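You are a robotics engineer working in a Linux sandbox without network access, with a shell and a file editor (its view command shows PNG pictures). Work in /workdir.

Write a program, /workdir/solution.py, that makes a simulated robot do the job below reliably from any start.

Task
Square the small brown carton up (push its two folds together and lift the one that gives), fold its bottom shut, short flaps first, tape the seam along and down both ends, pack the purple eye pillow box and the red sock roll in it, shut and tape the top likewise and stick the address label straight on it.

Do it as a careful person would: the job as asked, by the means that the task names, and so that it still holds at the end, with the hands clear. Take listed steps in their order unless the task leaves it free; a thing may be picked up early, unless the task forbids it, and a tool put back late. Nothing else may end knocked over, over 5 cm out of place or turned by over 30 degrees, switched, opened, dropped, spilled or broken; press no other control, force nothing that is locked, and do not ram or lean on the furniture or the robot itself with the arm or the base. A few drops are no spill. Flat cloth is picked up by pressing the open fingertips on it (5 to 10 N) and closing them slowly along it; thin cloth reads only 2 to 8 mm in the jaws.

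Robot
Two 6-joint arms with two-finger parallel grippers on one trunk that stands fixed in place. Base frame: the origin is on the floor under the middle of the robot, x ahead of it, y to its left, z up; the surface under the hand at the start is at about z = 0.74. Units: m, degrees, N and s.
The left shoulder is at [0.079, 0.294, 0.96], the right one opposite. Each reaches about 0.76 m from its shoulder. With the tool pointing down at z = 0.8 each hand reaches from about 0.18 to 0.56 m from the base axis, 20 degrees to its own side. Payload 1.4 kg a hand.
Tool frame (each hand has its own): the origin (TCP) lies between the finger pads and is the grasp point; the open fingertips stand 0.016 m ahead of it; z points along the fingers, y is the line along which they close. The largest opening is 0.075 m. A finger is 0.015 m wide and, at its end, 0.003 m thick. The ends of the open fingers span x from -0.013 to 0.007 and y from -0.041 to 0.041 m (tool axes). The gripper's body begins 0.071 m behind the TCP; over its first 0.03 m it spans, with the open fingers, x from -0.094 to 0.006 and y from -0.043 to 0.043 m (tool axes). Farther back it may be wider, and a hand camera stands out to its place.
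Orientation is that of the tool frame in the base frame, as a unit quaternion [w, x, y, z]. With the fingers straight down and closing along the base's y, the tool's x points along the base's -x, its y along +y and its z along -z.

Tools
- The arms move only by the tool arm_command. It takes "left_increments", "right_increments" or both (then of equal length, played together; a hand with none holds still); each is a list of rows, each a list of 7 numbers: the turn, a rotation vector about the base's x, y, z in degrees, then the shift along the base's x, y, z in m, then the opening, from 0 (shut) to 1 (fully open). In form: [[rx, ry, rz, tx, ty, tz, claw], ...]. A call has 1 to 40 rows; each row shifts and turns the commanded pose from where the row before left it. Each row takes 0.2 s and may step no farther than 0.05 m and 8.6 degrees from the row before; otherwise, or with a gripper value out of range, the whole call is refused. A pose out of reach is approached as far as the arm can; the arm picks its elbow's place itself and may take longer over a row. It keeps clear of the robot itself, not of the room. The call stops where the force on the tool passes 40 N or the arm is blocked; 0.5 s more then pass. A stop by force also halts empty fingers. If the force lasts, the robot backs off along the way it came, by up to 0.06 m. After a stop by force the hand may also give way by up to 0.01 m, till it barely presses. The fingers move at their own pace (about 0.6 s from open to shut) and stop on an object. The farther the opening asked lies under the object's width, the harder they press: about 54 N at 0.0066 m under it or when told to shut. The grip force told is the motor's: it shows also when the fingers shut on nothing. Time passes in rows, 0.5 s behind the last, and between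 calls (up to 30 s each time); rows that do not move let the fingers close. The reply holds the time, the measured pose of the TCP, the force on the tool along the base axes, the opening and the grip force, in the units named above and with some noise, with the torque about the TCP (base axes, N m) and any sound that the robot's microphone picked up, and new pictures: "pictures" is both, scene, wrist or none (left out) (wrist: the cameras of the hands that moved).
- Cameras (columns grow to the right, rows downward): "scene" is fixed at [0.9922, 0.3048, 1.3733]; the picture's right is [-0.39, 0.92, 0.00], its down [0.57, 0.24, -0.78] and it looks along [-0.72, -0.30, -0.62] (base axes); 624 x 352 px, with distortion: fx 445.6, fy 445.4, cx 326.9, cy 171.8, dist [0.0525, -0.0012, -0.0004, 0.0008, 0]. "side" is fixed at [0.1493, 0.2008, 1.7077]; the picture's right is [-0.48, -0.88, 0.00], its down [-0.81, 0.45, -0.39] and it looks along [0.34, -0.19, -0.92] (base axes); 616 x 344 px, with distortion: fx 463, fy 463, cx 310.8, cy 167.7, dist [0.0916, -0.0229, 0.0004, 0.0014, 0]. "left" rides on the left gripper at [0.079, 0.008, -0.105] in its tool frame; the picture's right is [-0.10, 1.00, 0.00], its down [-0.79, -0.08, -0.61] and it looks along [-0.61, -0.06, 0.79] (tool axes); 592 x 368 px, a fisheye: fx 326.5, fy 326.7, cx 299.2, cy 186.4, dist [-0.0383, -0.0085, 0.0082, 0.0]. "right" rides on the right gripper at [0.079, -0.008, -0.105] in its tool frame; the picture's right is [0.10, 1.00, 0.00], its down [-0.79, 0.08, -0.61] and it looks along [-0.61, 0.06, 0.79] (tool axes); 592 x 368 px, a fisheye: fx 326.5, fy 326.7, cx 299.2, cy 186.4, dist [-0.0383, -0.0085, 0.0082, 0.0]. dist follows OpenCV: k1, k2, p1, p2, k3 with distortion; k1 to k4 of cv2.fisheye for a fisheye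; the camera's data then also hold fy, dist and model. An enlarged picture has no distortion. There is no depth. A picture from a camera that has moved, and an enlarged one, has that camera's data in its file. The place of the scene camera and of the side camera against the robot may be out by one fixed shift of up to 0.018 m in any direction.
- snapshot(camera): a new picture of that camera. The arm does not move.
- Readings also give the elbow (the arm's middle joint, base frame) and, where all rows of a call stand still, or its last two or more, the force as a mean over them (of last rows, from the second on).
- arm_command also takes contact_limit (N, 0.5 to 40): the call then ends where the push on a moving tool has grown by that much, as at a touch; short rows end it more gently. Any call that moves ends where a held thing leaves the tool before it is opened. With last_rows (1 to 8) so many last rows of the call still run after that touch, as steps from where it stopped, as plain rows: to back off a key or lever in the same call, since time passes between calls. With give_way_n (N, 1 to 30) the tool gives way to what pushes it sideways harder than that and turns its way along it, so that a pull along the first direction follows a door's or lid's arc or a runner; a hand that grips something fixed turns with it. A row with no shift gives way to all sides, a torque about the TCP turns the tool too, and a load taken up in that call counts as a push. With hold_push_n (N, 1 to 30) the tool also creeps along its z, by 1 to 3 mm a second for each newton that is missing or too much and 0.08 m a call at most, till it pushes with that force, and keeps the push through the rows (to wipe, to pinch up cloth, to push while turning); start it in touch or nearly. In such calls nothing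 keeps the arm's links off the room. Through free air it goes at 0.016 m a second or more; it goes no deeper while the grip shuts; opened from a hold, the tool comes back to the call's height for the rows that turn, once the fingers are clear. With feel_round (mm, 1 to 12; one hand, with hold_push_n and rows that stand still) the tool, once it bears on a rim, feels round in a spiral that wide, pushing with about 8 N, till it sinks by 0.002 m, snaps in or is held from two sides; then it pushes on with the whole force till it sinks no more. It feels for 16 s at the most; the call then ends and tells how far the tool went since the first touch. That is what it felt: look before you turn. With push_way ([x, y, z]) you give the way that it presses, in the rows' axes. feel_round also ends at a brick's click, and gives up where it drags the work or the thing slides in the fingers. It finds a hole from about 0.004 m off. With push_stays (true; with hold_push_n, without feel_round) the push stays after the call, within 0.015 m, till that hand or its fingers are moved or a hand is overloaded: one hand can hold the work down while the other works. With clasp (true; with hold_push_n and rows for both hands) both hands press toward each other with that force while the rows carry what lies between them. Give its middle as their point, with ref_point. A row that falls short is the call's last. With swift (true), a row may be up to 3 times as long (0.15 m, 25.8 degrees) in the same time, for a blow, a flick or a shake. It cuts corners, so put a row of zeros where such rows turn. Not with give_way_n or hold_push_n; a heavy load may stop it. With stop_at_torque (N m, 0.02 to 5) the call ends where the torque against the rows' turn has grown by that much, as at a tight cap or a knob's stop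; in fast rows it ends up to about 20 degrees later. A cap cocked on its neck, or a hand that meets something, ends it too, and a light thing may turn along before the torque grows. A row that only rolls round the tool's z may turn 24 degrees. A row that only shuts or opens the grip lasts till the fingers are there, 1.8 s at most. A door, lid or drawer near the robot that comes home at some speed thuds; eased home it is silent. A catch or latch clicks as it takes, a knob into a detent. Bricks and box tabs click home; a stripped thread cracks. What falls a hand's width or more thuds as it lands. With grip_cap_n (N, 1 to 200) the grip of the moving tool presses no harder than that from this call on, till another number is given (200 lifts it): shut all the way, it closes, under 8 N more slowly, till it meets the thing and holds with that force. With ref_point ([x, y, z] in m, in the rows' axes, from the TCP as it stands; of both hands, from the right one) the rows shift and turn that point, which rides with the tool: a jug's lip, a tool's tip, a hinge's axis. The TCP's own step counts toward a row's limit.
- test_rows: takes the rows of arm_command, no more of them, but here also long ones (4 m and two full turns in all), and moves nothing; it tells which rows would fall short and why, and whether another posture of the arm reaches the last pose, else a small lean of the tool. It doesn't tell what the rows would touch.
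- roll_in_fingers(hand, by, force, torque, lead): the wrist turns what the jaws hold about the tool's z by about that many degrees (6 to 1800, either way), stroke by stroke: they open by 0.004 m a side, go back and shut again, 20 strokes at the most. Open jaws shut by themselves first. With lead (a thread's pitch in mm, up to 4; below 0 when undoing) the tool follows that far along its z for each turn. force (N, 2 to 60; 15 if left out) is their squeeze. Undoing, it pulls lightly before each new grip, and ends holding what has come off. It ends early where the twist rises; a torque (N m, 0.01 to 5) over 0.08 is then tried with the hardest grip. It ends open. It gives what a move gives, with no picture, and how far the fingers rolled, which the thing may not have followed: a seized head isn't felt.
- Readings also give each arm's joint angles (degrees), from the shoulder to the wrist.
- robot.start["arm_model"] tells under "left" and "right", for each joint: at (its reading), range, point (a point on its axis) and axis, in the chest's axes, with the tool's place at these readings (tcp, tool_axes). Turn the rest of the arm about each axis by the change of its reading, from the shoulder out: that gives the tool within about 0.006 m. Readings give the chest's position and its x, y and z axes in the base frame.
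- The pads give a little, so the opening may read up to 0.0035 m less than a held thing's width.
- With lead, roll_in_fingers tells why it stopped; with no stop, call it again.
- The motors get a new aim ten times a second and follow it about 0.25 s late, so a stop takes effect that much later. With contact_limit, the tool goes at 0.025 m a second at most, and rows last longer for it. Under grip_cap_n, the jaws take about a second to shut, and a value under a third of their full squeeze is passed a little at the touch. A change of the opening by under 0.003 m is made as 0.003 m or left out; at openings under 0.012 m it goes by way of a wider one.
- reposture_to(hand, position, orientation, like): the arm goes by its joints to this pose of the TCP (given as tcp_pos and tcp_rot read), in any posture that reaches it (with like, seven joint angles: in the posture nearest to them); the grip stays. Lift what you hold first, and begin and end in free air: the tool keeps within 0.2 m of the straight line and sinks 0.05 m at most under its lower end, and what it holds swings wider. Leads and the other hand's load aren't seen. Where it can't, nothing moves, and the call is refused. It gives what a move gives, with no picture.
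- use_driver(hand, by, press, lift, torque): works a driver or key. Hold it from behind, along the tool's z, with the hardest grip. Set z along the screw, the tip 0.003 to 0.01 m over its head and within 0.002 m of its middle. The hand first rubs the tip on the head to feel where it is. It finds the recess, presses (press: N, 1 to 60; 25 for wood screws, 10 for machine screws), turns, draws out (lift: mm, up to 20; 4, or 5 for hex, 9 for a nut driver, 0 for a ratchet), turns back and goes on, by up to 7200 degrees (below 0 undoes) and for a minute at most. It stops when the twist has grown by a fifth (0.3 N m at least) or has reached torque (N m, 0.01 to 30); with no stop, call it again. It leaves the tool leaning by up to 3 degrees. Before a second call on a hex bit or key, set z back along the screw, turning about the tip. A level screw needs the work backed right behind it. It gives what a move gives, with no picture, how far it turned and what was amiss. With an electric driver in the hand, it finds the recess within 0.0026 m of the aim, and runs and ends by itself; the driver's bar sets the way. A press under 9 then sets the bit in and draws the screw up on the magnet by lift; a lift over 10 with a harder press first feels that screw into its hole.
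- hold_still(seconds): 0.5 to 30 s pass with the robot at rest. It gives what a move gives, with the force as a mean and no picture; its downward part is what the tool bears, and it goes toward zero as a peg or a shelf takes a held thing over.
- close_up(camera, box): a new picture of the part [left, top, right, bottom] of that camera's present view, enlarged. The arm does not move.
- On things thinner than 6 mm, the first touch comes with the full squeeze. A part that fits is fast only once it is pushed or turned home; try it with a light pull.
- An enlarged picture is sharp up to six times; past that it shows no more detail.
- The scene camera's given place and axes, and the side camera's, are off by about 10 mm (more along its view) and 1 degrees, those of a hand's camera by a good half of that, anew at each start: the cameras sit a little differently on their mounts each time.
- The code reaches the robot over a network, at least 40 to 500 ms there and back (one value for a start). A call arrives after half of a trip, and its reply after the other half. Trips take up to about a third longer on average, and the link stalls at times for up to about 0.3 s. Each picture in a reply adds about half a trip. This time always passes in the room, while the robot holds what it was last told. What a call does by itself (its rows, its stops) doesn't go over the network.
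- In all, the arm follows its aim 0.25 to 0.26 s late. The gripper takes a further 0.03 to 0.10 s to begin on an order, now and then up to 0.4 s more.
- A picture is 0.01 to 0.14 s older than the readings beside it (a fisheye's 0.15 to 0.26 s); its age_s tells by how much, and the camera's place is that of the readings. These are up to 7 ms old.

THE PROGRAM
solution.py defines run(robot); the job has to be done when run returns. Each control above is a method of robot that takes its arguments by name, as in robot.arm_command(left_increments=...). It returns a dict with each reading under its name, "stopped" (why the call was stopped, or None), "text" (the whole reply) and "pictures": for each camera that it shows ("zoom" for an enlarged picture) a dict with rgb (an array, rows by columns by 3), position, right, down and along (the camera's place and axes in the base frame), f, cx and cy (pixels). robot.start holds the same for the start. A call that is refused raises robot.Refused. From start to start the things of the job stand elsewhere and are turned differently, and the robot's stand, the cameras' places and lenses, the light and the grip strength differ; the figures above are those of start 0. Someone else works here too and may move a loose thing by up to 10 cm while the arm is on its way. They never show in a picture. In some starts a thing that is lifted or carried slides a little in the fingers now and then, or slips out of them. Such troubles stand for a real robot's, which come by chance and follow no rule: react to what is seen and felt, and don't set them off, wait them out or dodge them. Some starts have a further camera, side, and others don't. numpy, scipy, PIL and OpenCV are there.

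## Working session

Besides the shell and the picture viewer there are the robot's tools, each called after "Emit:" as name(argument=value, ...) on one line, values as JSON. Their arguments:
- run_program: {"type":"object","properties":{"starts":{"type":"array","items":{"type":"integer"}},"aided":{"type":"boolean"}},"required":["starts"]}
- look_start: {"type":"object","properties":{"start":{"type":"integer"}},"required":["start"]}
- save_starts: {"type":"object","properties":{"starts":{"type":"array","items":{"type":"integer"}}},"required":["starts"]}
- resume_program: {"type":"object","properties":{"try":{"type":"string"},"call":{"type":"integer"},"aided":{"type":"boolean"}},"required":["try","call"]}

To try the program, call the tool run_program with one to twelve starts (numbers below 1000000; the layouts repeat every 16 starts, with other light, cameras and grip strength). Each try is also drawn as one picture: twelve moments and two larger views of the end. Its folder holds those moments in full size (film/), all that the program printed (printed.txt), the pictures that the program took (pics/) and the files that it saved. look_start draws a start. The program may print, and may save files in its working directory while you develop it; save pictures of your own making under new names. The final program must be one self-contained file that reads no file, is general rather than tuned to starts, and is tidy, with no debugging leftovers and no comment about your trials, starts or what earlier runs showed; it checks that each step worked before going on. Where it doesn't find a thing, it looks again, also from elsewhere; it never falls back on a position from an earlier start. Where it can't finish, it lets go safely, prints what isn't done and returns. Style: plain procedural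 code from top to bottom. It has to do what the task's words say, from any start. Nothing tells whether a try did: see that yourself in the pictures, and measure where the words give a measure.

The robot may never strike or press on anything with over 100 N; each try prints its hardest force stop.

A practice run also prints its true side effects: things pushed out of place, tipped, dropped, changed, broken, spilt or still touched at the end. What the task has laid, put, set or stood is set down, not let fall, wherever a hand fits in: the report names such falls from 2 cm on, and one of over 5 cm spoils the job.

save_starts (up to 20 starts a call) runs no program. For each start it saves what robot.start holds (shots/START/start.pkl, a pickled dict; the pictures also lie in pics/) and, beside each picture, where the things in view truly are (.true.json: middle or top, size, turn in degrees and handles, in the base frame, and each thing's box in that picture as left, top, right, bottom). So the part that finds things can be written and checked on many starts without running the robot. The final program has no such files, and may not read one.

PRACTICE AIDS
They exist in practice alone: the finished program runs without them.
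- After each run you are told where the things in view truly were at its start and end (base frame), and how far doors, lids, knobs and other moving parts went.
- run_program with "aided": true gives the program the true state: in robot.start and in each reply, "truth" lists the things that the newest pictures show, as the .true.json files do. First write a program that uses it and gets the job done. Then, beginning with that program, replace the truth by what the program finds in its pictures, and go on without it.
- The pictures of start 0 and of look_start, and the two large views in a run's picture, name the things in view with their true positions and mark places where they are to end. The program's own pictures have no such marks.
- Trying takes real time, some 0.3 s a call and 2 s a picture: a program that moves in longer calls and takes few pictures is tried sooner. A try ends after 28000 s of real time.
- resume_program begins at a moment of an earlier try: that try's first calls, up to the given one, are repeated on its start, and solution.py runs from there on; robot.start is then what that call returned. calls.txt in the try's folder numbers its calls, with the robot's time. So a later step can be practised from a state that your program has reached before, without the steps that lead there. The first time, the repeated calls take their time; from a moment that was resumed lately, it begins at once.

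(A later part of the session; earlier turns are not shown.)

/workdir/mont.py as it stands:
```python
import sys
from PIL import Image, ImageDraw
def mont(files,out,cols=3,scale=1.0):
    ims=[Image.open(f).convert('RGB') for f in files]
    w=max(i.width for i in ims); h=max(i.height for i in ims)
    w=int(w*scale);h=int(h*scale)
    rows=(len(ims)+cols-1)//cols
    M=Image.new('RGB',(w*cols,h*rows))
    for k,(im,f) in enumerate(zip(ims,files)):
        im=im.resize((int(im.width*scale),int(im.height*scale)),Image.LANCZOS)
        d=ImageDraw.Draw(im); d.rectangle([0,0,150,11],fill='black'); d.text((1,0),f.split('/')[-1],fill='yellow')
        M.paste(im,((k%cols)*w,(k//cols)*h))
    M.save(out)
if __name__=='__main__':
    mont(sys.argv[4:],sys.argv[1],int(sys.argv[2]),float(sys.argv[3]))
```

View /tmp/m.png

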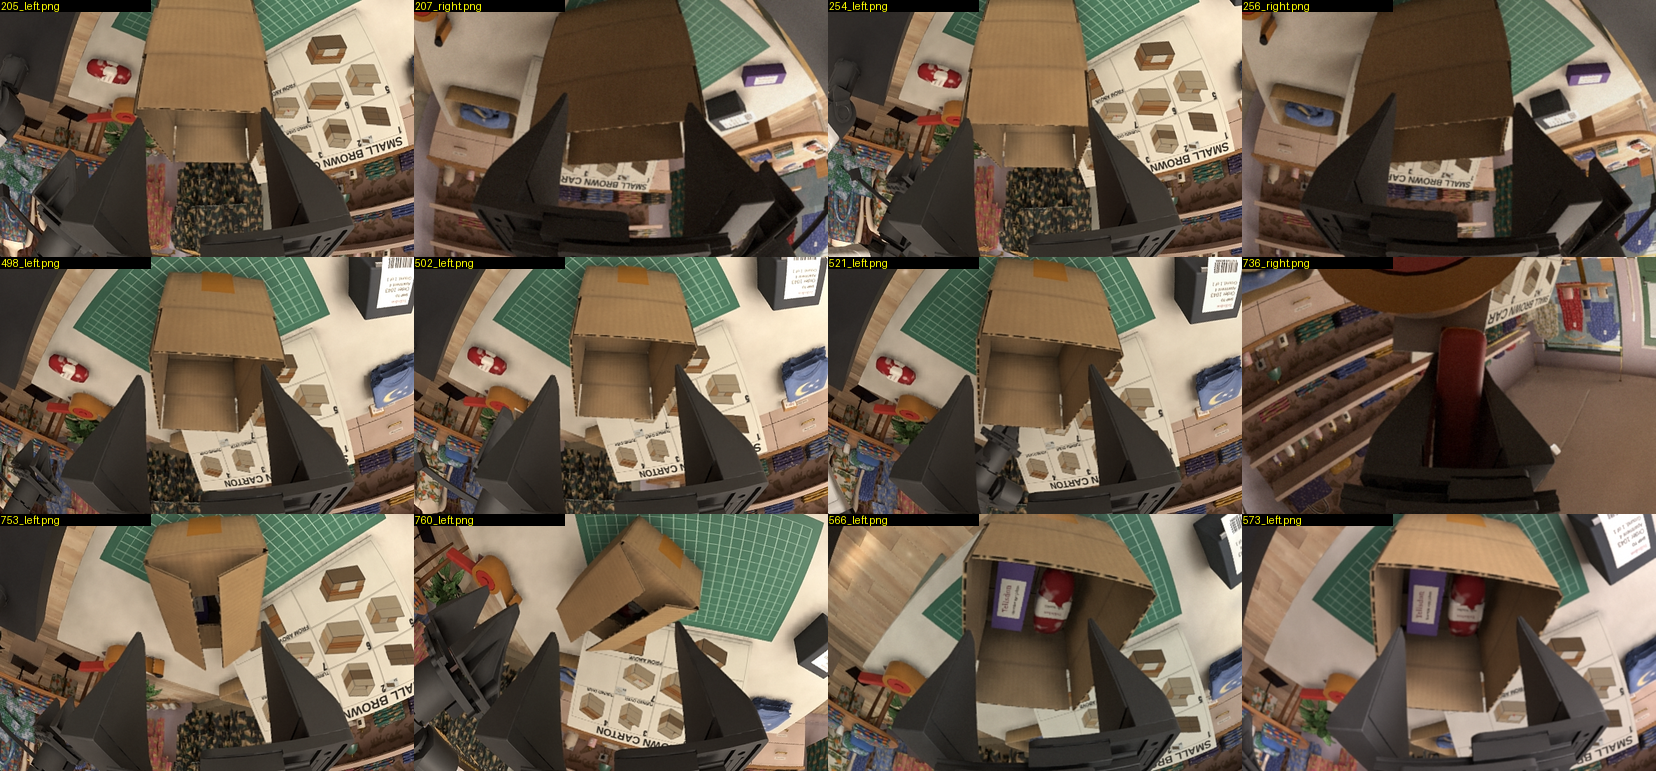

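```bash
cd /workdir && cmp solution.py final_134.py && echo same && python3 dev/lint.py; wc -l solution.py; grep -n "open(\|imwrite\|np.save\|truth\|pickle" solution.py | head; ls runs | tail -15
```

```text
same
unused ['run'] dup []
undefined []
{'camera side': 2}
['print(f"Not done as asked: the label is on, but {abs(x[2]):.0f} degrees askew.")', 'print(f"Not done, as {why}: {\', \'.join(what for what, _ in STEPS[n:])}.")', 'print("Not done: taking the hands away.")']
longest 152 1
2538 solution.py
132_start188
132_start199
133_start199
134_start208
134_start209
134_start210
134_start211
134_start212
134_start213
134_start214
134_start215
134_start218
134_start221
134_start222
134_start223
```

Emit:
run_program(starts=[216,217,219,220])

```text
start 216: the program ran to its end; ended at 1297 s after 800 calls; force stops 0; side effects: none; picture: runs/135_start216/film.png
truly, at the start (base frame, m): small brown carton middle [0.418, 0.062, 0.742], turned -82.0 degrees; purple eye pillow box middle [0.33, 0.273, 0.758], turned -22.0 degrees; small brown carton inside top [0.374, 0.056, 0.818], turned -82.0 degrees; red sock roll middle [0.334, -0.27, 0.76], turned 105.0 degrees; address label middle [0.482, 0.315, 0.815], turned -78.0 degrees; small brown carton left bottom flap middle [0.329, 0.085, 0.748], turned to 0.0 degrees (shut 90.0, open 0.0); small brown carton left wall middle [0.413, 0.097, 0.748], turned to 2.0 degrees (shut 90.0, open 0.0); small brown carton front bottom flap middle [0.33, 0.05, 0.742], turned to 0.0 degrees (shut 90.0, open 0.0); small brown carton back bottom flap middle [0.351, -0.099, 0.751], turned to 0.0 degrees (shut 90.0, open 0.0); small brown carton left top flap middle [0.497, 0.109, 0.748], turned to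 0.0 degrees (shut 90.0, open 0.0); small brown carton right bottom flap middle [0.36, -0.133, 0.744], turned to -0.0 degrees (shut 90.0, open 0.0); label feeder middle [0.508, 0.321, 0.777], turned -78.0 degrees; small brown carton front top flap middle [0.506, 0.075, 0.742], turned to 0.0 degrees (shut 90.0, open 0.0); small brown carton back wall middle [0.439, -0.086, 0.751], turned to 178.0 degrees (shut 90.0, open 0.0); small brown carton right wall middle [0.444, -0.121, 0.744], turned to 2.0 degrees (shut 90.0, open 0.0); small brown carton back top flap middle [0.527, -0.073, 0.751], turned to 0.0 degrees (shut 90.0, open 0.0)
truly, at the end (base frame, m): small brown carton middle [0.475, -0.072, 0.792], turned -46.0 degrees; purple eye pillow box middle [0.417, -0.173, 0.765], turned 44.0 degrees; red sock roll middle [0.467, -0.127, 0.767], turned 50.0 degrees; address label middle [0.403, -0.153, 0.845], turned -135.0 degrees; red tape gun middle [0.433, -0.422, 0.769], turned 6.0 degrees; small brown carton back wall middle [0.369, -0.183, 0.792], turned to 92.6 degrees (shut 90.0, open 0.0); small brown carton back top flap middle [0.397, -0.156, 0.843], turned to 90.2 degrees (shut 90.0, open 0.0); small brown carton right top flap middle [0.472, -0.181, 0.839], turned to 89.9 degrees (shut 90.0, open 0.0); label feeder middle [0.508, 0.321, 0.777], turned -78.0 degrees; small brown carton right wall middle [0.5, -0.208, 0.792], turned to 87.4 degrees (shut 90.0, open 0.0); small brown carton back bottom flap middle [0.397, -0.156, 0.742], turned to 90.0 degrees (shut 90.0, open 0.0); small brown carton left top flap middle [0.372, -0.073, 0.839], turned to 89.9 degrees (shut 90.0, open 0.0); small brown carton front top flap middle [0.448, -0.098, 0.843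], turned to 90.2 degrees (shut 90.0, open 0.0); small brown carton left wall middle [0.345, -0.047, 0.792], turned to 87.4 degrees (shut 90.0, open 0.0); small brown carton left bottom flap middle [0.372, -0.073, 0.745], turned to 89.7 degrees (shut 90.0, open 0.0); small brown carton front bottom flap middle [0.448, -0.098, 0.742], turned to 90.0 degrees (shut 90.0, open 0.0)
truly, parts that move: small brown carton left bottom flap turns from 90 (shut) to 0 (open) degrees: 0 at the start, 0 to 153.9 on the way, 89.7 at the end; small brown carton left wall turns from 90 (shut) to 0 (open) degrees: 2 at the start, 2 to 135 on the way, 87.4 at the end; small brown carton front bottom flap turns from 90 (shut) to 0 (open) degrees: 0 at the start, 0 to 90.3 on the way, 90 at the end; small brown carton back bottom flap turns from 90 (shut) to 0 (open) degrees: 0 at the start, -0.7 to 90.3 on the way, 90 at the end; small brown carton left top flap turns from 90 (shut) to 0 (open) degrees: 0 at the start, 0 to 151.5 on the way, 89.9 at the end; small brown carton right bottom flap turns from 90 (shut) to 0 (open) degrees: -0 at the start, -0 to 152 on the way, 89.7 at the end; small brown carton front top flap turns from 90 (shut) to 0 (open) degrees: 0 at the start, 0 to 90.3 on the way, 90.2 at the end; small brown carton back wall turns from 90 (shut) to 0 (open) degrees: 178 at the start, 45 to 178 on the way, 92.6 at the end

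start 217: the program ran to its end; ended at 1369 s after 785 calls; force stops 0; side effects: none; picture: runs/135_start217/film.png
truly, at the start (base frame, m): small brown carton middle [0.366, 0.178, 0.742], turned -90.0 degrees; purple eye pillow box middle [0.371, 0.389, 0.758], turned 14.0 degrees; small brown carton inside top [0.322, 0.178, 0.818], turned -90.0 degrees; red sock roll middle [0.389, -0.138, 0.76], turned -99.0 degrees; address label middle [0.502, 0.436, 0.815], turned -90.0 degrees; small brown carton back bottom flap middle [0.277, 0.028, 0.751], turned to 0.0 degrees (shut 90.0, open 0.0); small brown carton left bottom flap middle [0.281, 0.213, 0.748], turned to 0.0 degrees (shut 90.0, open 0.0); small brown carton back wall middle [0.366, 0.028, 0.751], turned to 178.0 degrees (shut 90.0, open 0.0); small brown carton front bottom flap middle [0.277, 0.178, 0.742], turned to 0.0 degrees (shut 90.0, open 0.0); small brown carton left wall middle [0.366, 0.213, 0.748], turned to 2.0 degrees (shut 90.0, open 0.0); small brown carton back top flap middle [0.454, 0.028, 0.751], turned to 0.0 degrees (shut 90.0, open 0.0); small brown carton left top flap middle [0.451, 0.213, 0.748], turned to 0.0 degrees (shut 90.0, open 0.0); small brown carton front top flap middle [0.455, 0.178, 0.742], turned to 0.0 degrees (shut 90.0, open 0.0); label feeder middle [0.528, 0.436, 0.777], turned -90.0 degrees; red tape gun middle [0.483, -0.312, 0.769], turned 26.0 degrees
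truly, at the end (base frame, m): small brown carton middle [0.489, 0.059, 0.792], turned -50.0 degrees; purple eye pillow box middle [0.424, -0.036, 0.765], turned -139.0 degrees; small brown carton inside top [0.43, 0.01, 0.748], turned -50.0 degrees; red sock roll middle [0.483, -0.001, 0.767], turned -137.0 degrees; address label middle [0.409, -0.014, 0.846], turned -139.0 degrees; red tape gun middle [0.479, -0.313, 0.769], turned 27.0 degrees; label feeder middle [0.528, 0.436, 0.777], turned -90.0 degrees; small brown carton left wall middle [0.36, 0.093, 0.792], turned to 87.4 degrees (shut 90.0, open 0.0); small brown carton left top flap middle [0.386, 0.065, 0.839], turned to 89.9 degrees (shut 90.0, open 0.0); small brown carton back wall middle [0.375, -0.044, 0.792], turned to 92.6 degrees (shut 90.0, open 0.0); small brown carton back top flap middle [0.404, -0.02, 0.843], turned to 90.2 degrees (shut 90.0, open 0.0); small brown carton left bottom flap middle [0.386, 0.065, 0.745], turned to 89.7 degrees (shut 90.0, open 0.0); small brown carton right top flap middle [0.478, -0.051, 0.839], turned to 89.9 degrees (shut 90.0, open 0.0); small brown carton front top flap middle [0.459, 0.034, 0.843], turned to 90.2 degrees (shut 90.0, open 0.0); small brown carton right wall middle [0.503, -0.079, 0.792], turned to 87.4 degrees (shut 90.0, open 0.0)
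truly, parts that move: small brown carton back bottom flap turns from 90 (shut) to 0 (open) degrees: 0 at the start, -2.1 to 90.3 on the way, 90 at the end; small brown carton left bottom flap turns from 90 (shut) to 0 (open) degrees: 0 at the start, 0 to 156.8 on the way, 89.7 at the end; small brown carton back wall turns from 90 (shut) to 0 (open) degrees: 178 at the start, 45 to 178 on the way, 92.6 at the end; small brown carton front bottom flap turns from 90 (shut) to 0 (open) degrees: 0 at the start, 0 to 90.4 on the way, 90 at the end; small brown carton left wall turns from 90 (shut) to 0 (open) degrees: 2 at the start, 2 to 135 on the way, 87.4 at the end; small brown carton back top flap turns from 90 (shut) to 0 (open) degrees: 0 at the start, -1.4 to 90.3 on the way, 90.2 at the end; small brown carton left top flap turns from 90 (shut) to 0 (open) degrees: 0 at the start, 0 to 150.3 on the way, 89.9 at the end; small brown carton front top flap turns from 90 (shut) to 0 (open) degrees: 0 at the start, -2.3 to 90.3 on the way, 90.2 at the end

start 219: the program ran to its end; ended at 1334 s after 839 calls; force stops 1, the hardest at 40 N; side effects: none; picture: runs/135_start219/film.png
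truly, at the start (base frame, m): small brown carton middle [0.469, 0.031, 0.742], turned -94.0 degrees; purple eye pillow box middle [0.387, 0.293, 0.758], turned 25.0 degrees; small brown carton inside top [0.425, 0.034, 0.818], turned -94.0 degrees; red sock roll middle [0.403, -0.262, 0.76], turned -85.0 degrees; address label middle [0.517, 0.366, 0.815], turned -100.0 degrees; small brown carton back bottom flap middle [0.369, -0.112, 0.751], turned to 0.0 degrees (shut 90.0, open 0.0); small brown carton back wall middle [0.458, -0.118, 0.751], turned to 178.0 degrees (shut 90.0, open 0.0); small brown carton front bottom flap middle [0.38, 0.038, 0.742], turned to 0.0 degrees (shut 90.0, open 0.0); small brown carton left bottom flap middle [0.387, 0.072, 0.748], turned to 0.0 degrees (shut 90.0, open 0.0); small brown carton left wall middle [0.472, 0.066, 0.748], turned to 2.0 degrees (shut 90.0, open 0.0); small brown carton back top flap middle [0.546, -0.125, 0.751], turned to 0.0 degrees (shut 90.0, open 0.0); label feeder middle [0.543, 0.361, 0.777], turned -100.0 degrees; small brown carton right top flap middle [0.54, -0.16, 0.744], turned to -0.0 degrees (shut 90.0, open 0.0); small brown carton front top flap middle [0.558, 0.024, 0.742], turned to 0.0 degrees (shut 90.0, open 0.0); small brown carton left top flap middle [0.556, 0.06, 0.748], turned to 0.0 degrees (shut 90.0, open 0.0)
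truly, at the end (base frame, m): small brown carton middle [0.475, -0.082, 0.792], turned -51.0 degrees; purple eye pillow box middle [0.41, -0.174, 0.765], turned -139.0 degrees; small brown carton inside top [0.415, -0.13, 0.748], turned -51.0 degrees; red sock roll middle [0.466, -0.139, 0.767], turned -136.0 degrees; address label middle [0.395, -0.155, 0.845], turned -140.0 degrees; small brown carton back top flap middle [0.39, -0.159, 0.843], turned to 90.2 degrees (shut 90.0, open 0.0); small brown carton back wall middle [0.36, -0.183, 0.792], turned to 92.6 degrees (shut 90.0, open 0.0); small brown carton right top flap middle [0.463, -0.191, 0.839], turned to 89.9 degrees (shut 90.0, open 0.0); small brown carton right wall middle [0.488, -0.219, 0.792], turned to 87.4 degrees (shut 90.0, open 0.0); label feeder middle [0.543, 0.361, 0.777], turned -100.0 degrees; small brown carton back bottom flap middle [0.39, -0.159, 0.742], turned to 90.0 degrees (shut 90.0, open 0.0); small brown carton left top flap middle [0.372, -0.074, 0.839], turned to 89.9 degrees (shut 90.0, open 0.0); small brown carton front top flap middle [0.445, -0.106, 0.843], turned to 90.2 degrees (shut 90.0, open 0.0); small brown carton left wall middle [0.347, -0.046, 0.792], turned to 87.4 degrees (shut 90.0, open 0.0); small brown carton left bottom flap middle [0.372, -0.074, 0.745], turned to 89.7 degrees (shut 90.0, open 0.0); small brown carton front bottom flap middle [0.445, -0.106, 0.742], turned to 90.0 degrees (shut 90.0, open 0.0)
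truly, parts that move: small brown carton back bottom flap turns from 90 (shut) to 0 (open) degrees: 0 at the start, -1.5 to 90.3 on the way, 90 at the end; small brown carton back wall turns from 90 (shut) to 0 (open) degrees: 178 at the start, 45 to 178 on the way, 92.6 at the end; small brown carton front bottom flap turns from 90 (shut) to 0 (open) degrees: 0 at the start, -1.1 to 90.3 on the way, 90 at the end; small brown carton left bottom flap turns from 90 (shut) to 0 (open) degrees: 0 at the start, 0 to 153.8 on the way, 89.7 at the end; small brown carton left wall turns from 90 (shut) to 0 (open) degrees: 2 at the start, 2 to 135 on the way, 87.4 at the end; small brown carton back top flap turns from 90 (shut) to 0 (open) degrees: 0 at the start, -1.1 to 90.3 on the way, 90.2 at the end; small brown carton right top flap turns from 90 (shut) to 0 (open) degrees: -0 at the start, -0 to 125.4 on the way, 89.9 at the end; small brown carton front top flap turns from 90 (shut) to 0 (open) degrees: 0 at the start, -2 to 90.3 on the way, 90.2 at the end

start 220: the program ran to its end; ended at 1269 s after 800 calls; force stops 0; side effects: none; picture: runs/135_start220/film.png
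truly, at the start (base frame, m): small brown carton middle [0.474, 0.125, 0.742], turned -69.0 degrees; purple eye pillow box middle [0.522, 0.315, 0.758], turned 91.0 degrees; small brown carton inside top [0.432, 0.109, 0.818], turned -69.0 degrees; red sock roll middle [0.377, -0.159, 0.76], turned 64.0 degrees; address label middle [0.598, 0.485, 0.815], turned -102.0 degrees; small brown carton back bottom flap middle [0.444, -0.047, 0.751], turned to 0.0 degrees (shut 90.0, open 0.0); small brown carton front bottom flap middle [0.391, 0.094, 0.742], turned to 0.0 degrees (shut 90.0, open 0.0); small brown carton left bottom flap middle [0.382, 0.128, 0.748], turned to 0.0 degrees (shut 90.0, open 0.0); small brown carton back wall middle [0.527, -0.015, 0.751], turned to 178.0 degrees (shut 90.0, open 0.0); small brown carton left wall middle [0.462, 0.158, 0.748], turned to 2.0 degrees (shut 90.0, open 0.0); small brown carton back top flap middle [0.61, 0.016, 0.751], turned to 0.0 degrees (shut 90.0, open 0.0); small brown carton front top flap middle [0.557, 0.156, 0.742], turned to 0.0 degrees (shut 90.0, open 0.0); small brown carton left top flap middle [0.541, 0.188, 0.748], turned to 0.0 degrees (shut 90.0, open 0.0); red tape gun middle [0.503, -0.293, 0.769], turned 1.0 degrees
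truly, at the end (base frame, m): small brown carton middle [0.478, 0.067, 0.792], turned -49.0 degrees; purple eye pillow box middle [0.414, -0.031, 0.765], turned 43.0 degrees; small brown carton inside top [0.42, 0.016, 0.748], turned -49.0 degrees; red sock roll middle [0.471, 0.014, 0.767], turned -130.0 degrees; address label middle [0.395, -0.009, 0.845], turned -138.0 degrees; red tape gun middle [0.504, -0.293, 0.769], turned 1.0 degrees; small brown carton left wall middle [0.349, 0.098, 0.792], turned to 87.4 degrees (shut 90.0, open 0.0); small brown carton left top flap middle [0.375, 0.07, 0.839], turned to 89.9 degrees (shut 90.0, open 0.0); small brown carton back wall middle [0.367, -0.039, 0.792], turned to 92.6 degrees (shut 90.0, open 0.0); small brown carton back top flap middle [0.395, -0.014, 0.843], turned to 90.2 degrees (shut 90.0, open 0.0); small brown carton left bottom flap middle [0.375, 0.07, 0.745], turned to 89.7 degrees (shut 90.0, open 0.0); small brown carton right top flap middle [0.47, -0.043, 0.839], turned to 89.9 degrees (shut 90.0, open 0.0); small brown carton front top flap middle [0.449, 0.041, 0.843], turned to 90.2 degrees (shut 90.0, open 0.0); label feeder middle [0.623, 0.48, 0.777], turned -102.0 degrees; small brown carton right wall middle [0.496, -0.071, 0.792], turned to 87.4 degrees (shut 90.0, open 0.0)
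truly, parts that move: small brown carton back bottom flap turns from 90 (shut) to 0 (open) degrees: 0 at the start, -0.7 to 90.3 on the way, 90 at the end; small brown carton front bottom flap turns from 90 (shut) to 0 (open) degrees: 0 at the start, -0.5 to 90.3 on the way, 90 at the end; small brown carton left bottom flap turns from 90 (shut) to 0 (open) degrees: 0 at the start, 0 to 153.2 on the way, 89.7 at the end; small brown carton back wall turns from 90 (shut) to 0 (open) degrees: 178 at the start, 45 to 178 on the way, 92.6 at the end; small brown carton left wall turns from 90 (shut) to 0 (open) degrees: 2 at the start, 2 to 135 on the way, 87.4 at the end; small brown carton back top flap turns from 90 (shut) to 0 (open) degrees: 0 at the start, -1 to 90.3 on the way, 90.2 at the end; small brown carton front top flap turns from 90 (shut) to 0 (open) degrees: 0 at the start, -0.3 to 90.3 on the way, 90.2 at the end; small brown carton left top flap turns from 90 (shut) to 0 (open) degrees: 0 at the start, 0 to 149 on the way, 89.9 at the end
```

```bash
cd /workdir && for s in 216 217 219 220; do echo "== $s"; cat runs/135_start$s/printed.txt; grep -n -i "stop" runs/135_start$s/calls.txt | grep -v -i "contact\|touch" | head -5; done; python3 proof.py 135 216 217 219 220; cat proof.py
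```

```text
== 216
== 217
== 219
== 220
216 [404, 779] 832
217 [385, 737] 793
219 [474, 821] 874
220 [389, 751] 807
"""proof.py RUN start... : montage of the pictures taken after each taping and after the label."""
import sys, glob, os
from PIL import Image, ImageDraw
run, starts = sys.argv[1], sys.argv[2:]
rows = []
for s in starts:
    d = f'runs/{run}_start{s}/pics/'
    pics = sorted((int(os.path.basename(f).split('_')[0]), os.path.basename(f)[:-4].split('_')[1]) for f in glob.glob(d + '*.png'))
    pics = [p for p in pics if p[0] > 0]
    tapes = [i for i in range(5, len(pics)) if pics[i][0] - pics[i - 1][0] >= 52 and all(p[1] == 'right' for p in pics[i - 4:i]) and pics[i][0] > 200]
    last = max(i for i, p in enumerate(pics) if p[1] == 'left')
    lab = max(i for i in range(1, len(pics)) if pics[i][0] - pics[i - 1][0] >= 28 and pics[i - 1][1] == 'left' and pics[i][1] == 'left')
    print(s, [pics[i][0] for i in tapes], pics[lab][0])
    take = [tapes[0], tapes[0] + 2, tapes[-1], tapes[-1] + 2, lab + 1]
    rows.append([(s, d + '%03d_%s.png' % pics[i]) for i in take])
w, h = 340, 270
M = Image.new('RGB', (w * 5, h * len(rows)))
for r, row in enumerate(rows):
    for c, (s, f) in enumerate(row):
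        im = Image.open(f).convert('RGB').crop((126, 0, 466, 270))
        dr = ImageDraw.Draw(im); dr.rectangle([0, 0, 170, 11], fill='black'); dr.text((1, 0), f"{s} {['bottom near','bottom far','top near','top far','label'][c]} {os.path.basename(f)[:-4]}", fill='yellow')
        M.paste(im, (c * w, r * h))
M.save(f'/tmp/proof_{starts[0]}.png')
```

View /tmp/proof_216.png

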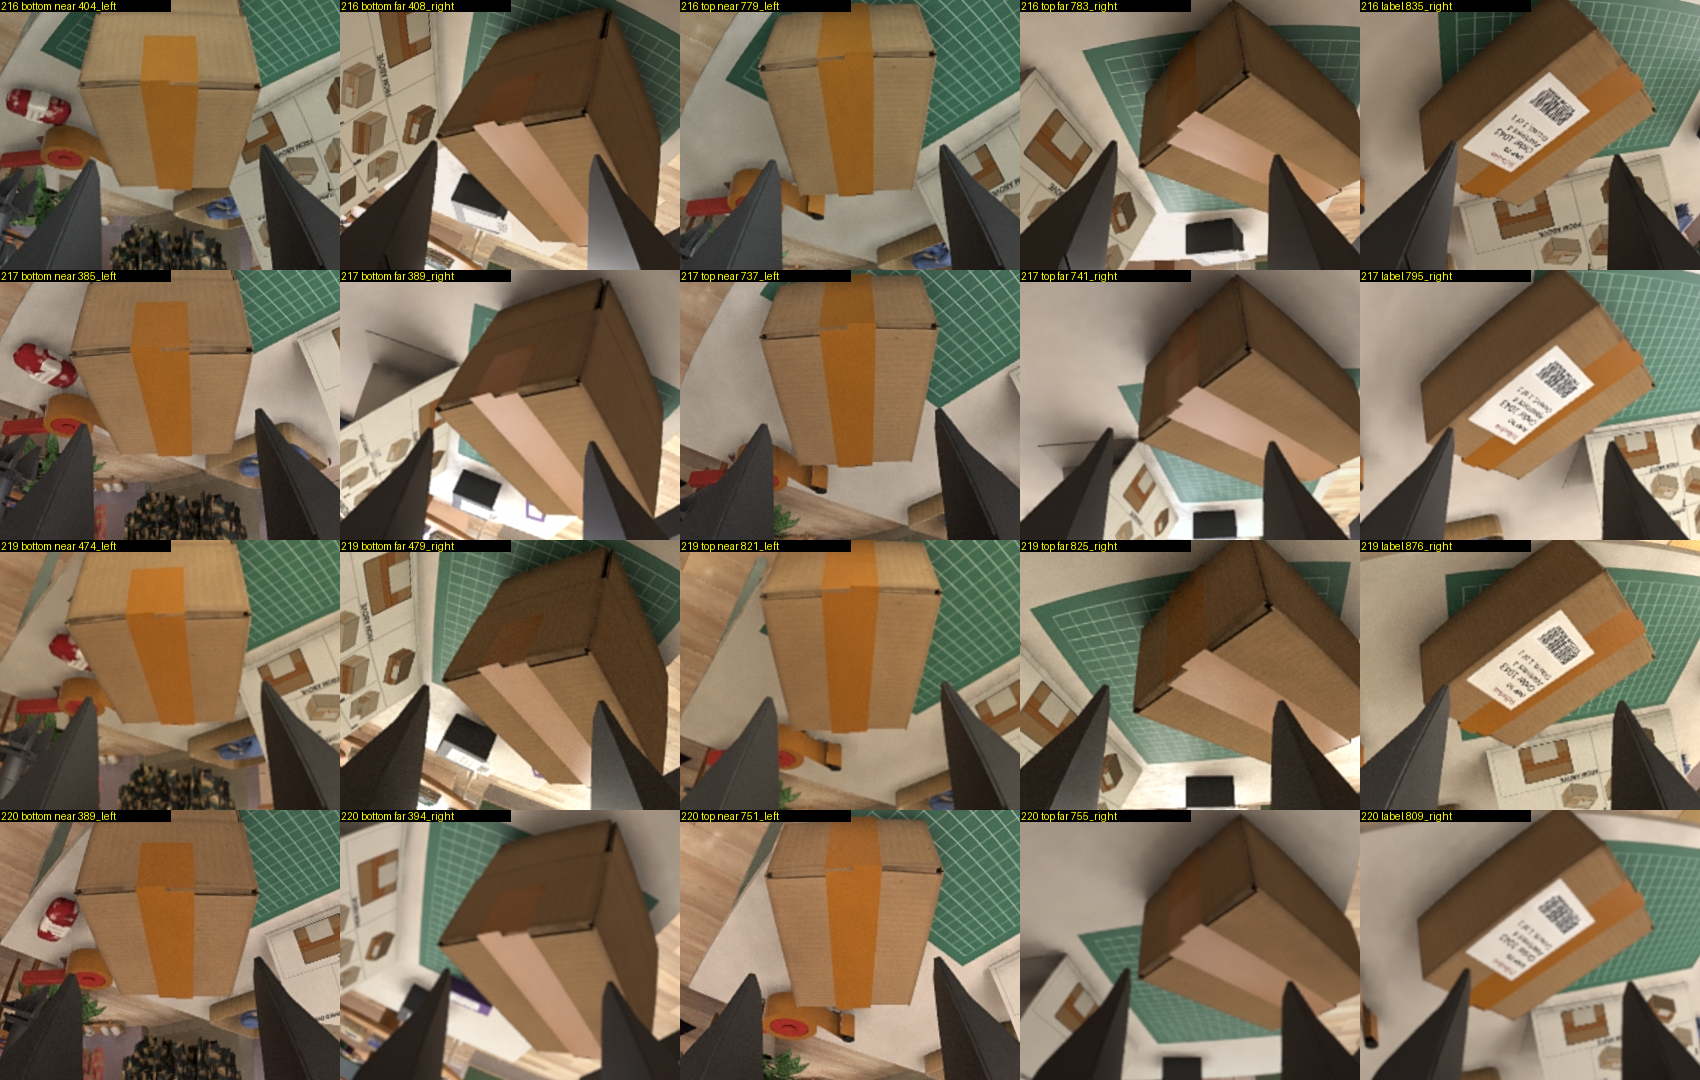

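```bash
cd /workdir && ls runs/135_start219 | head; head -3 runs/135_start219/calls.txt | cut -c1-300; grep -n -i "force\|40 N" runs/135_start219/calls.txt | cut -c1-260 | head; echo; ls runs/135_start219/pics | grep png | tr '\n' ' '; echo; echo; ls runs/135_start220/pics | grep png | tr '\n' ' '
```

```text
calls.txt
film
film.png
pics
printed.txt
solution.py
1 1.2 s arm_command
2 2.9 s arm_command
3 3.0 s snapshot

000_left.png 000_right.png 000_scene.png 000_side.png 003_left.png 004_right.png 009_left.png 011_left.png 014_left.png 017_left.png 019_left.png 022_left.png 025_left.png 029_right.png 031_right.png 034_right.png 036_right.png 039_right.png 041_right.png 043_right.png 046_left.png 048_left.png 051_right.png 053_right.png 056_right.png 059_right.png 062_right.png 065_right.png 080_right.png 083_right.png 085_right.png 088_right.png 097_left.png 101_left.png 103_left.png 105_left.png 119_left.png 121_right.png 143_left.png 145_right.png 174_left.png 176_right.png 178_right.png 212_left.png 214_right.png 217_right.png 239_left.png 241_right.png 243_right.png 265_left.png 267_right.png 269_right.png 282_left.png 284_right.png 286_right.png 289_left.png 291_right.png 293_right.png 323_left.png 325_right.png 327_right.png 366_left.png 368_right.png 370_right.png 373_left.png 375_right.png 377_right.png 393_right.png 396_right.png 398_right.png 401_right.png 408_right.png 474_left.png 477_right.png 479_right.png 502_left.png 504_right.png 521_left.png 524_right.png 534_left.png 536_right.png 538_left.png 540_right.png 543_left.png 546_left.png 548_left.png 550_left.png 554_left.png 567_left.png 569_left.png 571_right.png 575_right.png 578_right.png 580_right.png 582_right.png 585_right.png 598_left.png 600_left.png 602_right.png 604_right.png 633_left.png 635_right.png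 637_right.png 689_left.png 691_right.png 693_right.png 696_left.png 698_right.png 700_right.png 723_left.png 725_right.png 738_right.png 743_right.png 745_right.png 748_right.png 754_right.png 821_left.png 823_right.png 825_right.png 827_left.png 829_right.png 832_left.png 834_left.png 837_left.png 841_left.png 874_left.png 876_right.png 878_right.png 880_right.png 883_right.png 885_right.png 887_right.png 897_right.png 

000_left.png 000_right.png 000_scene.png 000_side.png 003_left.png 004_right.png 009_left.png 011_left.png 014_left.png 016_left.png 019_left.png 022_left.png 025_left.png 029_right.png 032_right.png 034_right.png 037_right.png 040_right.png 042_right.png 044_right.png 047_left.png 049_left.png 052_right.png 054_right.png 057_right.png 062_right.png 065_right.png 069_right.png 079_right.png 082_right.png 084_right.png 086_right.png 097_left.png 100_right.png 122_left.png 124_right.png 150_left.png 152_right.png 154_right.png 178_left.png 181_right.png 183_right.png 195_left.png 197_right.png 200_right.png 203_left.png 205_right.png 207_right.png 239_left.png 241_right.png 244_right.png 281_left.png 283_right.png 285_right.png 288_left.png 290_right.png 292_right.png 307_right.png 309_right.png 311_right.png 317_right.png 323_right.png 389_left.png 392_right.png 394_right.png 415_left.png 417_right.png 436_left.png 438_right.png 449_left.png 451_right.png 453_left.png 455_right.png 458_left.png 463_left.png 465_left.png 467_left.png 470_left.png 472_left.png 478_left.png 483_left.png 496_left.png 498_left.png 500_right.png 504_right.png 509_right.png 511_right.png 513_right.png 518_right.png 532_left.png 534_left.png 536_right.png 538_right.png 568_left.png 570_right.png 572_right.png 625_left.png 627_right.png 629_right.png 632_left.png 634_right.png 636_right.png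 657_left.png 659_right.png 675_right.png 677_right.png 679_right.png 683_right.png 687_right.png 751_left.png 753_right.png 755_right.png 757_left.png 759_right.png 762_left.png 765_left.png 769_left.png 774_left.png 807_left.png 809_right.png 811_right.png 833_left.png 835_right.png 837_right.png 840_right.png 842_right.png 844_right.png 856_right.png 
```

View /workdir/runs/135_start219/film.png

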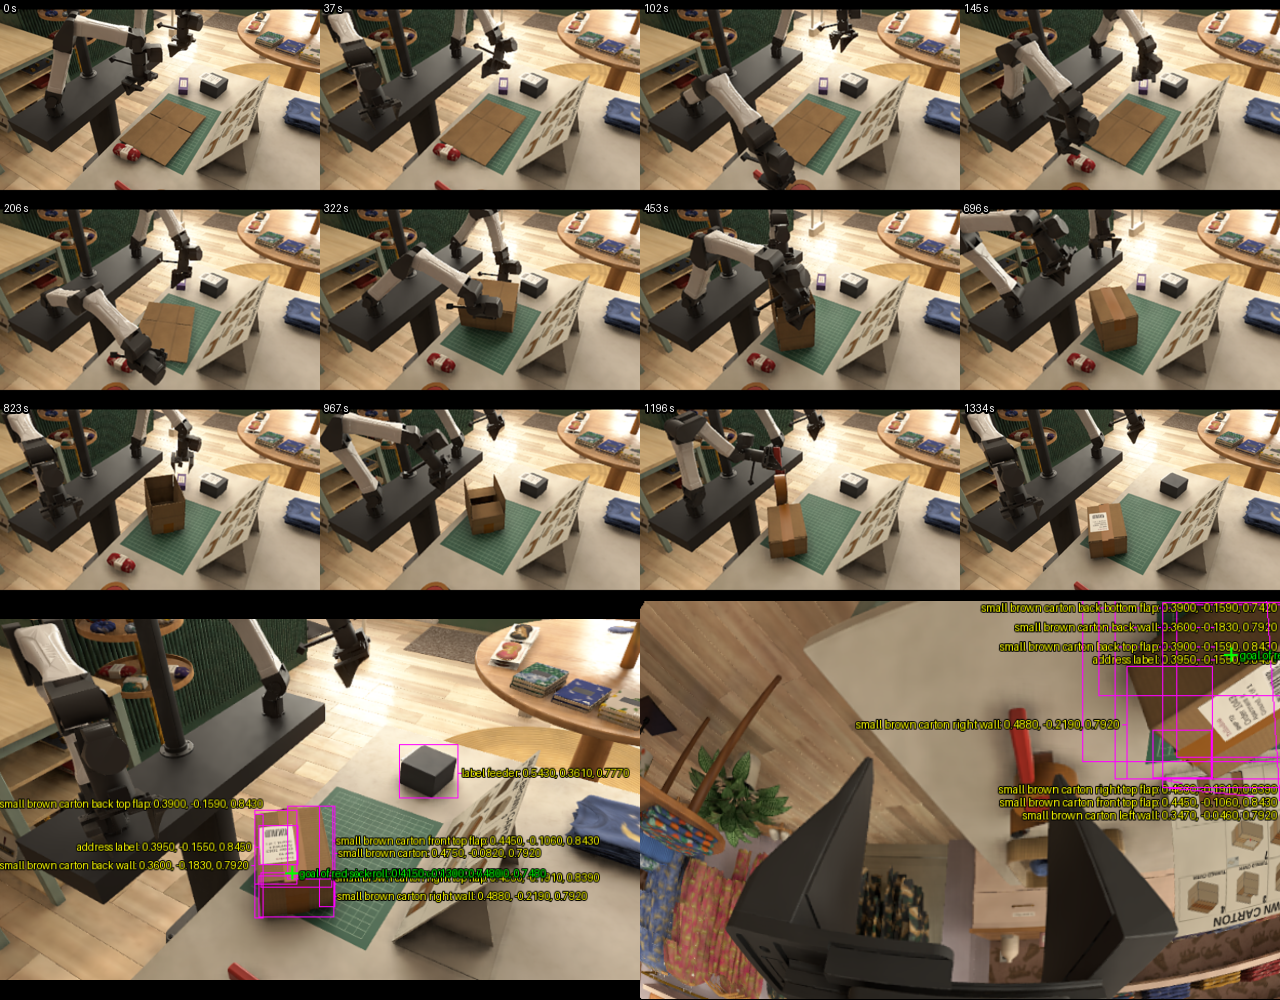

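```bash
cd /workdir && P=runs/135_start219/pics; python3 mont.py /tmp/m219.png 4 0.7 $P/097_left.png $P/105_left.png $P/119_left.png $P/143_left.png $P/174_left.png $P/176_right.png $P/212_left.png $P/214_right.png $P/239_left.png $P/241_right.png $P/265_left.png $P/282_left.png; sed -n 84,270p runs/135_start219/calls.txt | awk '{printf "%s:%s:%s ", $1,$2,substr($4,1,3)}'; echo; grep -n "^def " dev/*.py | sed -n 1,200p | awk -F: '{printf "%s:%s %s\n",$1,$2,$3}' | grep -i "flap\|squar\|open\|slide\|stand\|erect\|lift" 
```

```text
84:152.2:arm 85:152.3:sna 86:154.0:arm 87:155.3:arm 88:156.2:arm 89:157.0:arm 90:157.8:arm 91:159.4:arm 92:160.5:arm 93:161.3:arm 94:162.9:arm 95:164.4:arm 96:167.2:arm 97:167.4:sna 98:169.6:arm 99:169.7:sna 100:171.6:arm 101:173.5:arm 102:175.7:arm 103:176.8:arm 104:177.6:arm 105:178.4:arm 106:179.2:arm 107:180.5:arm 108:181.3:arm 109:182.5:arm 110:183.8:arm 111:185.1:arm 112:186.3:arm 113:187.2:arm 114:188.0:arm 115:189.4:arm 116:190.5:arm 117:193.8:arm 118:193.9:sna 119:200.5:arm 120:200.6:sna 121:203.7:arm 122:206.3:arm 123:208.0:arm 124:208.8:arm 125:209.7:arm 126:210.5:arm 127:211.7:arm 128:213.1:arm 129:215.0:arm 130:216.0:arm 131:217.6:arm 132:219.7:arm 133:221.3:arm 134:223.3:arm 135:225.0:arm 136:226.6:arm 137:228.2:arm 138:229.8:arm 139:232.7:arm 140:241.1:arm 141:244.7:arm 142:247.0:arm 143:248.2:arm 144:250.9:arm 145:251.0:sna 146:253.4:arm 147:253.5:sna 148:255.2:arm 149:255.3:sna 150:256.6:arm 151:259.8:arm 152:261.9:arm 153:263.5:arm 154:264.3:arm 155:265.2:arm 156:266.1:arm 157:267.9:arm 158:269.9:arm 159:271.3:arm 160:272.9:arm 161:274.0:arm 162:275.2:arm 163:276.4:arm 164:277.7:arm 165:278.9:arm 166:280.1:arm 167:281.3:arm 168:282.5:arm 169:284.1:arm 170:285.2:arm 171:286.4:arm 172:287.6:arm 173:288.9:arm 174:290.1:arm 175:292.2:arm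 176:293.0:rep 177:295.8:arm 178:296.7:rep 179:299.2:arm 180:299.4:sna 181:302.4:arm 182:302.5:sna 183:304.2:arm 184:304.3:sna 185:305.7:arm 186:308.6:arm 187:310.7:arm 188:312.3:arm 189:313.2:arm 190:314.0:arm 191:315.8:arm 192:317.8:arm 193:319.7:arm 194:321.7:arm 195:323.6:arm 196:325.1:arm 197:326.5:arm 198:329.3:arm 199:337.8:arm 200:341.4:arm 201:343.6:arm 202:345.1:arm 203:347.9:arm 204:348.0:sna 205:350.6:arm 206:350.8:sna 207:352.6:arm 208:352.8:sna 209:354.1:arm 210:357.0:arm 211:358.8:arm 212:360.4:arm 213:361.2:arm 214:363.1:arm 215:365.0:arm 216:366.9:arm 217:368.3:arm 218:369.8:arm 219:371.2:arm 220:372.6:arm 221:375.4:arm 222:384.0:arm 223:387.2:arm 224:390.9:arm 225:393.1:arm 226:394.4:arm 227:396.7:arm 228:396.8:sna 229:398.9:arm 230:399.1:sna 231:401.0:arm 232:401.1:sna 233:402.6:arm 234:406.3:arm 235:409.7:arm 236:412.0:arm 237:416.6:arm 238:418.2:arm 239:424.3:arm 240:426.1:arm 241:427.5:arm 242:429.1:arm 243:429.2:sna 244:431.6:arm 245:431.7:sna 246:433.4:arm 247:433.6:sna 248:434.9:arm 249:437.3:arm 250:437.7:sna 251:438.9:arm 252:439.0:sna 253:440.7:arm 254:440.8:sna 255:442.1:arm 256:449.6:arm 257:452.5:arm 258:453.3:arm 259:454.6:arm 260:455.6:arm 261:456.6:arm 262:457.6:arm 263:458.8:arm 264:459.8:arm 265:460.9:arm 266:461.9:arm 267:462.9:arm 268:464.0:arm 269:465.0:arm 270:466.0:arm 
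dev/b_move.py:28 def stand(hand, errors)
dev/d_fit.py:9 def carton_slabs(T, skew, flaps)
dev/e_find.py:177 def flap_contrast(view, slabs, k)
dev/f_carton.py:5 def note_carton(T=None, skew=None, flaps=None)
dev/f_carton.py:11 def stands()
dev/f_carton.py:77 def square_up()
dev/f_carton.py:94 def flap_grip(flap, side, slant, roll)
dev/f_carton.py:131 def plan_stand_up(ends)
dev/f_carton.py:175 def stand_up(x, y, yaw)
dev/f_carton.py:231 def slide_way(hand, places, flat)
dev/f_carton.py:263 def slide(x, y, yaw)
dev/f_carton.py:294 def lift_over(x, y, yaw)
dev/g_flaps.py:5 def upper_end()
dev/g_flaps.py:9 def crease(k)
dev/g_flaps.py:16 def on_flap(angle, out, along, over)
dev/g_flaps.py:21 def flap_pair(short)
dev/g_flaps.py:27 def scene_with(ks, angle)
dev/g_flaps.py:33 def shell_room(T, claw, slabs)
dev/g_flaps.py:40 def best_pair(options, stages)
dev/g_flaps.py:55 def short_ways(hand, k, last)
dev/g_flaps.py:74 def long_ways(hand, k, pair, along)
dev/g_flaps.py:99 def hold_way(folding)
dev/g_flaps.py:117 def follow(ways, stages, gain=0.9, **options)
dev/g_flaps.py:125 def come_to(ways, *stage)
dev/g_flaps.py:131 def drifted(ways, drift)
dev/g_flaps.py:135 def fold_short(last)
dev/g_flaps.py:158 def inner_finger(hand)
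dev/g_flaps.py:163 def turn_flap(hand, way, staying=None)
dev/g_flaps.py:184 def fold_long()
```

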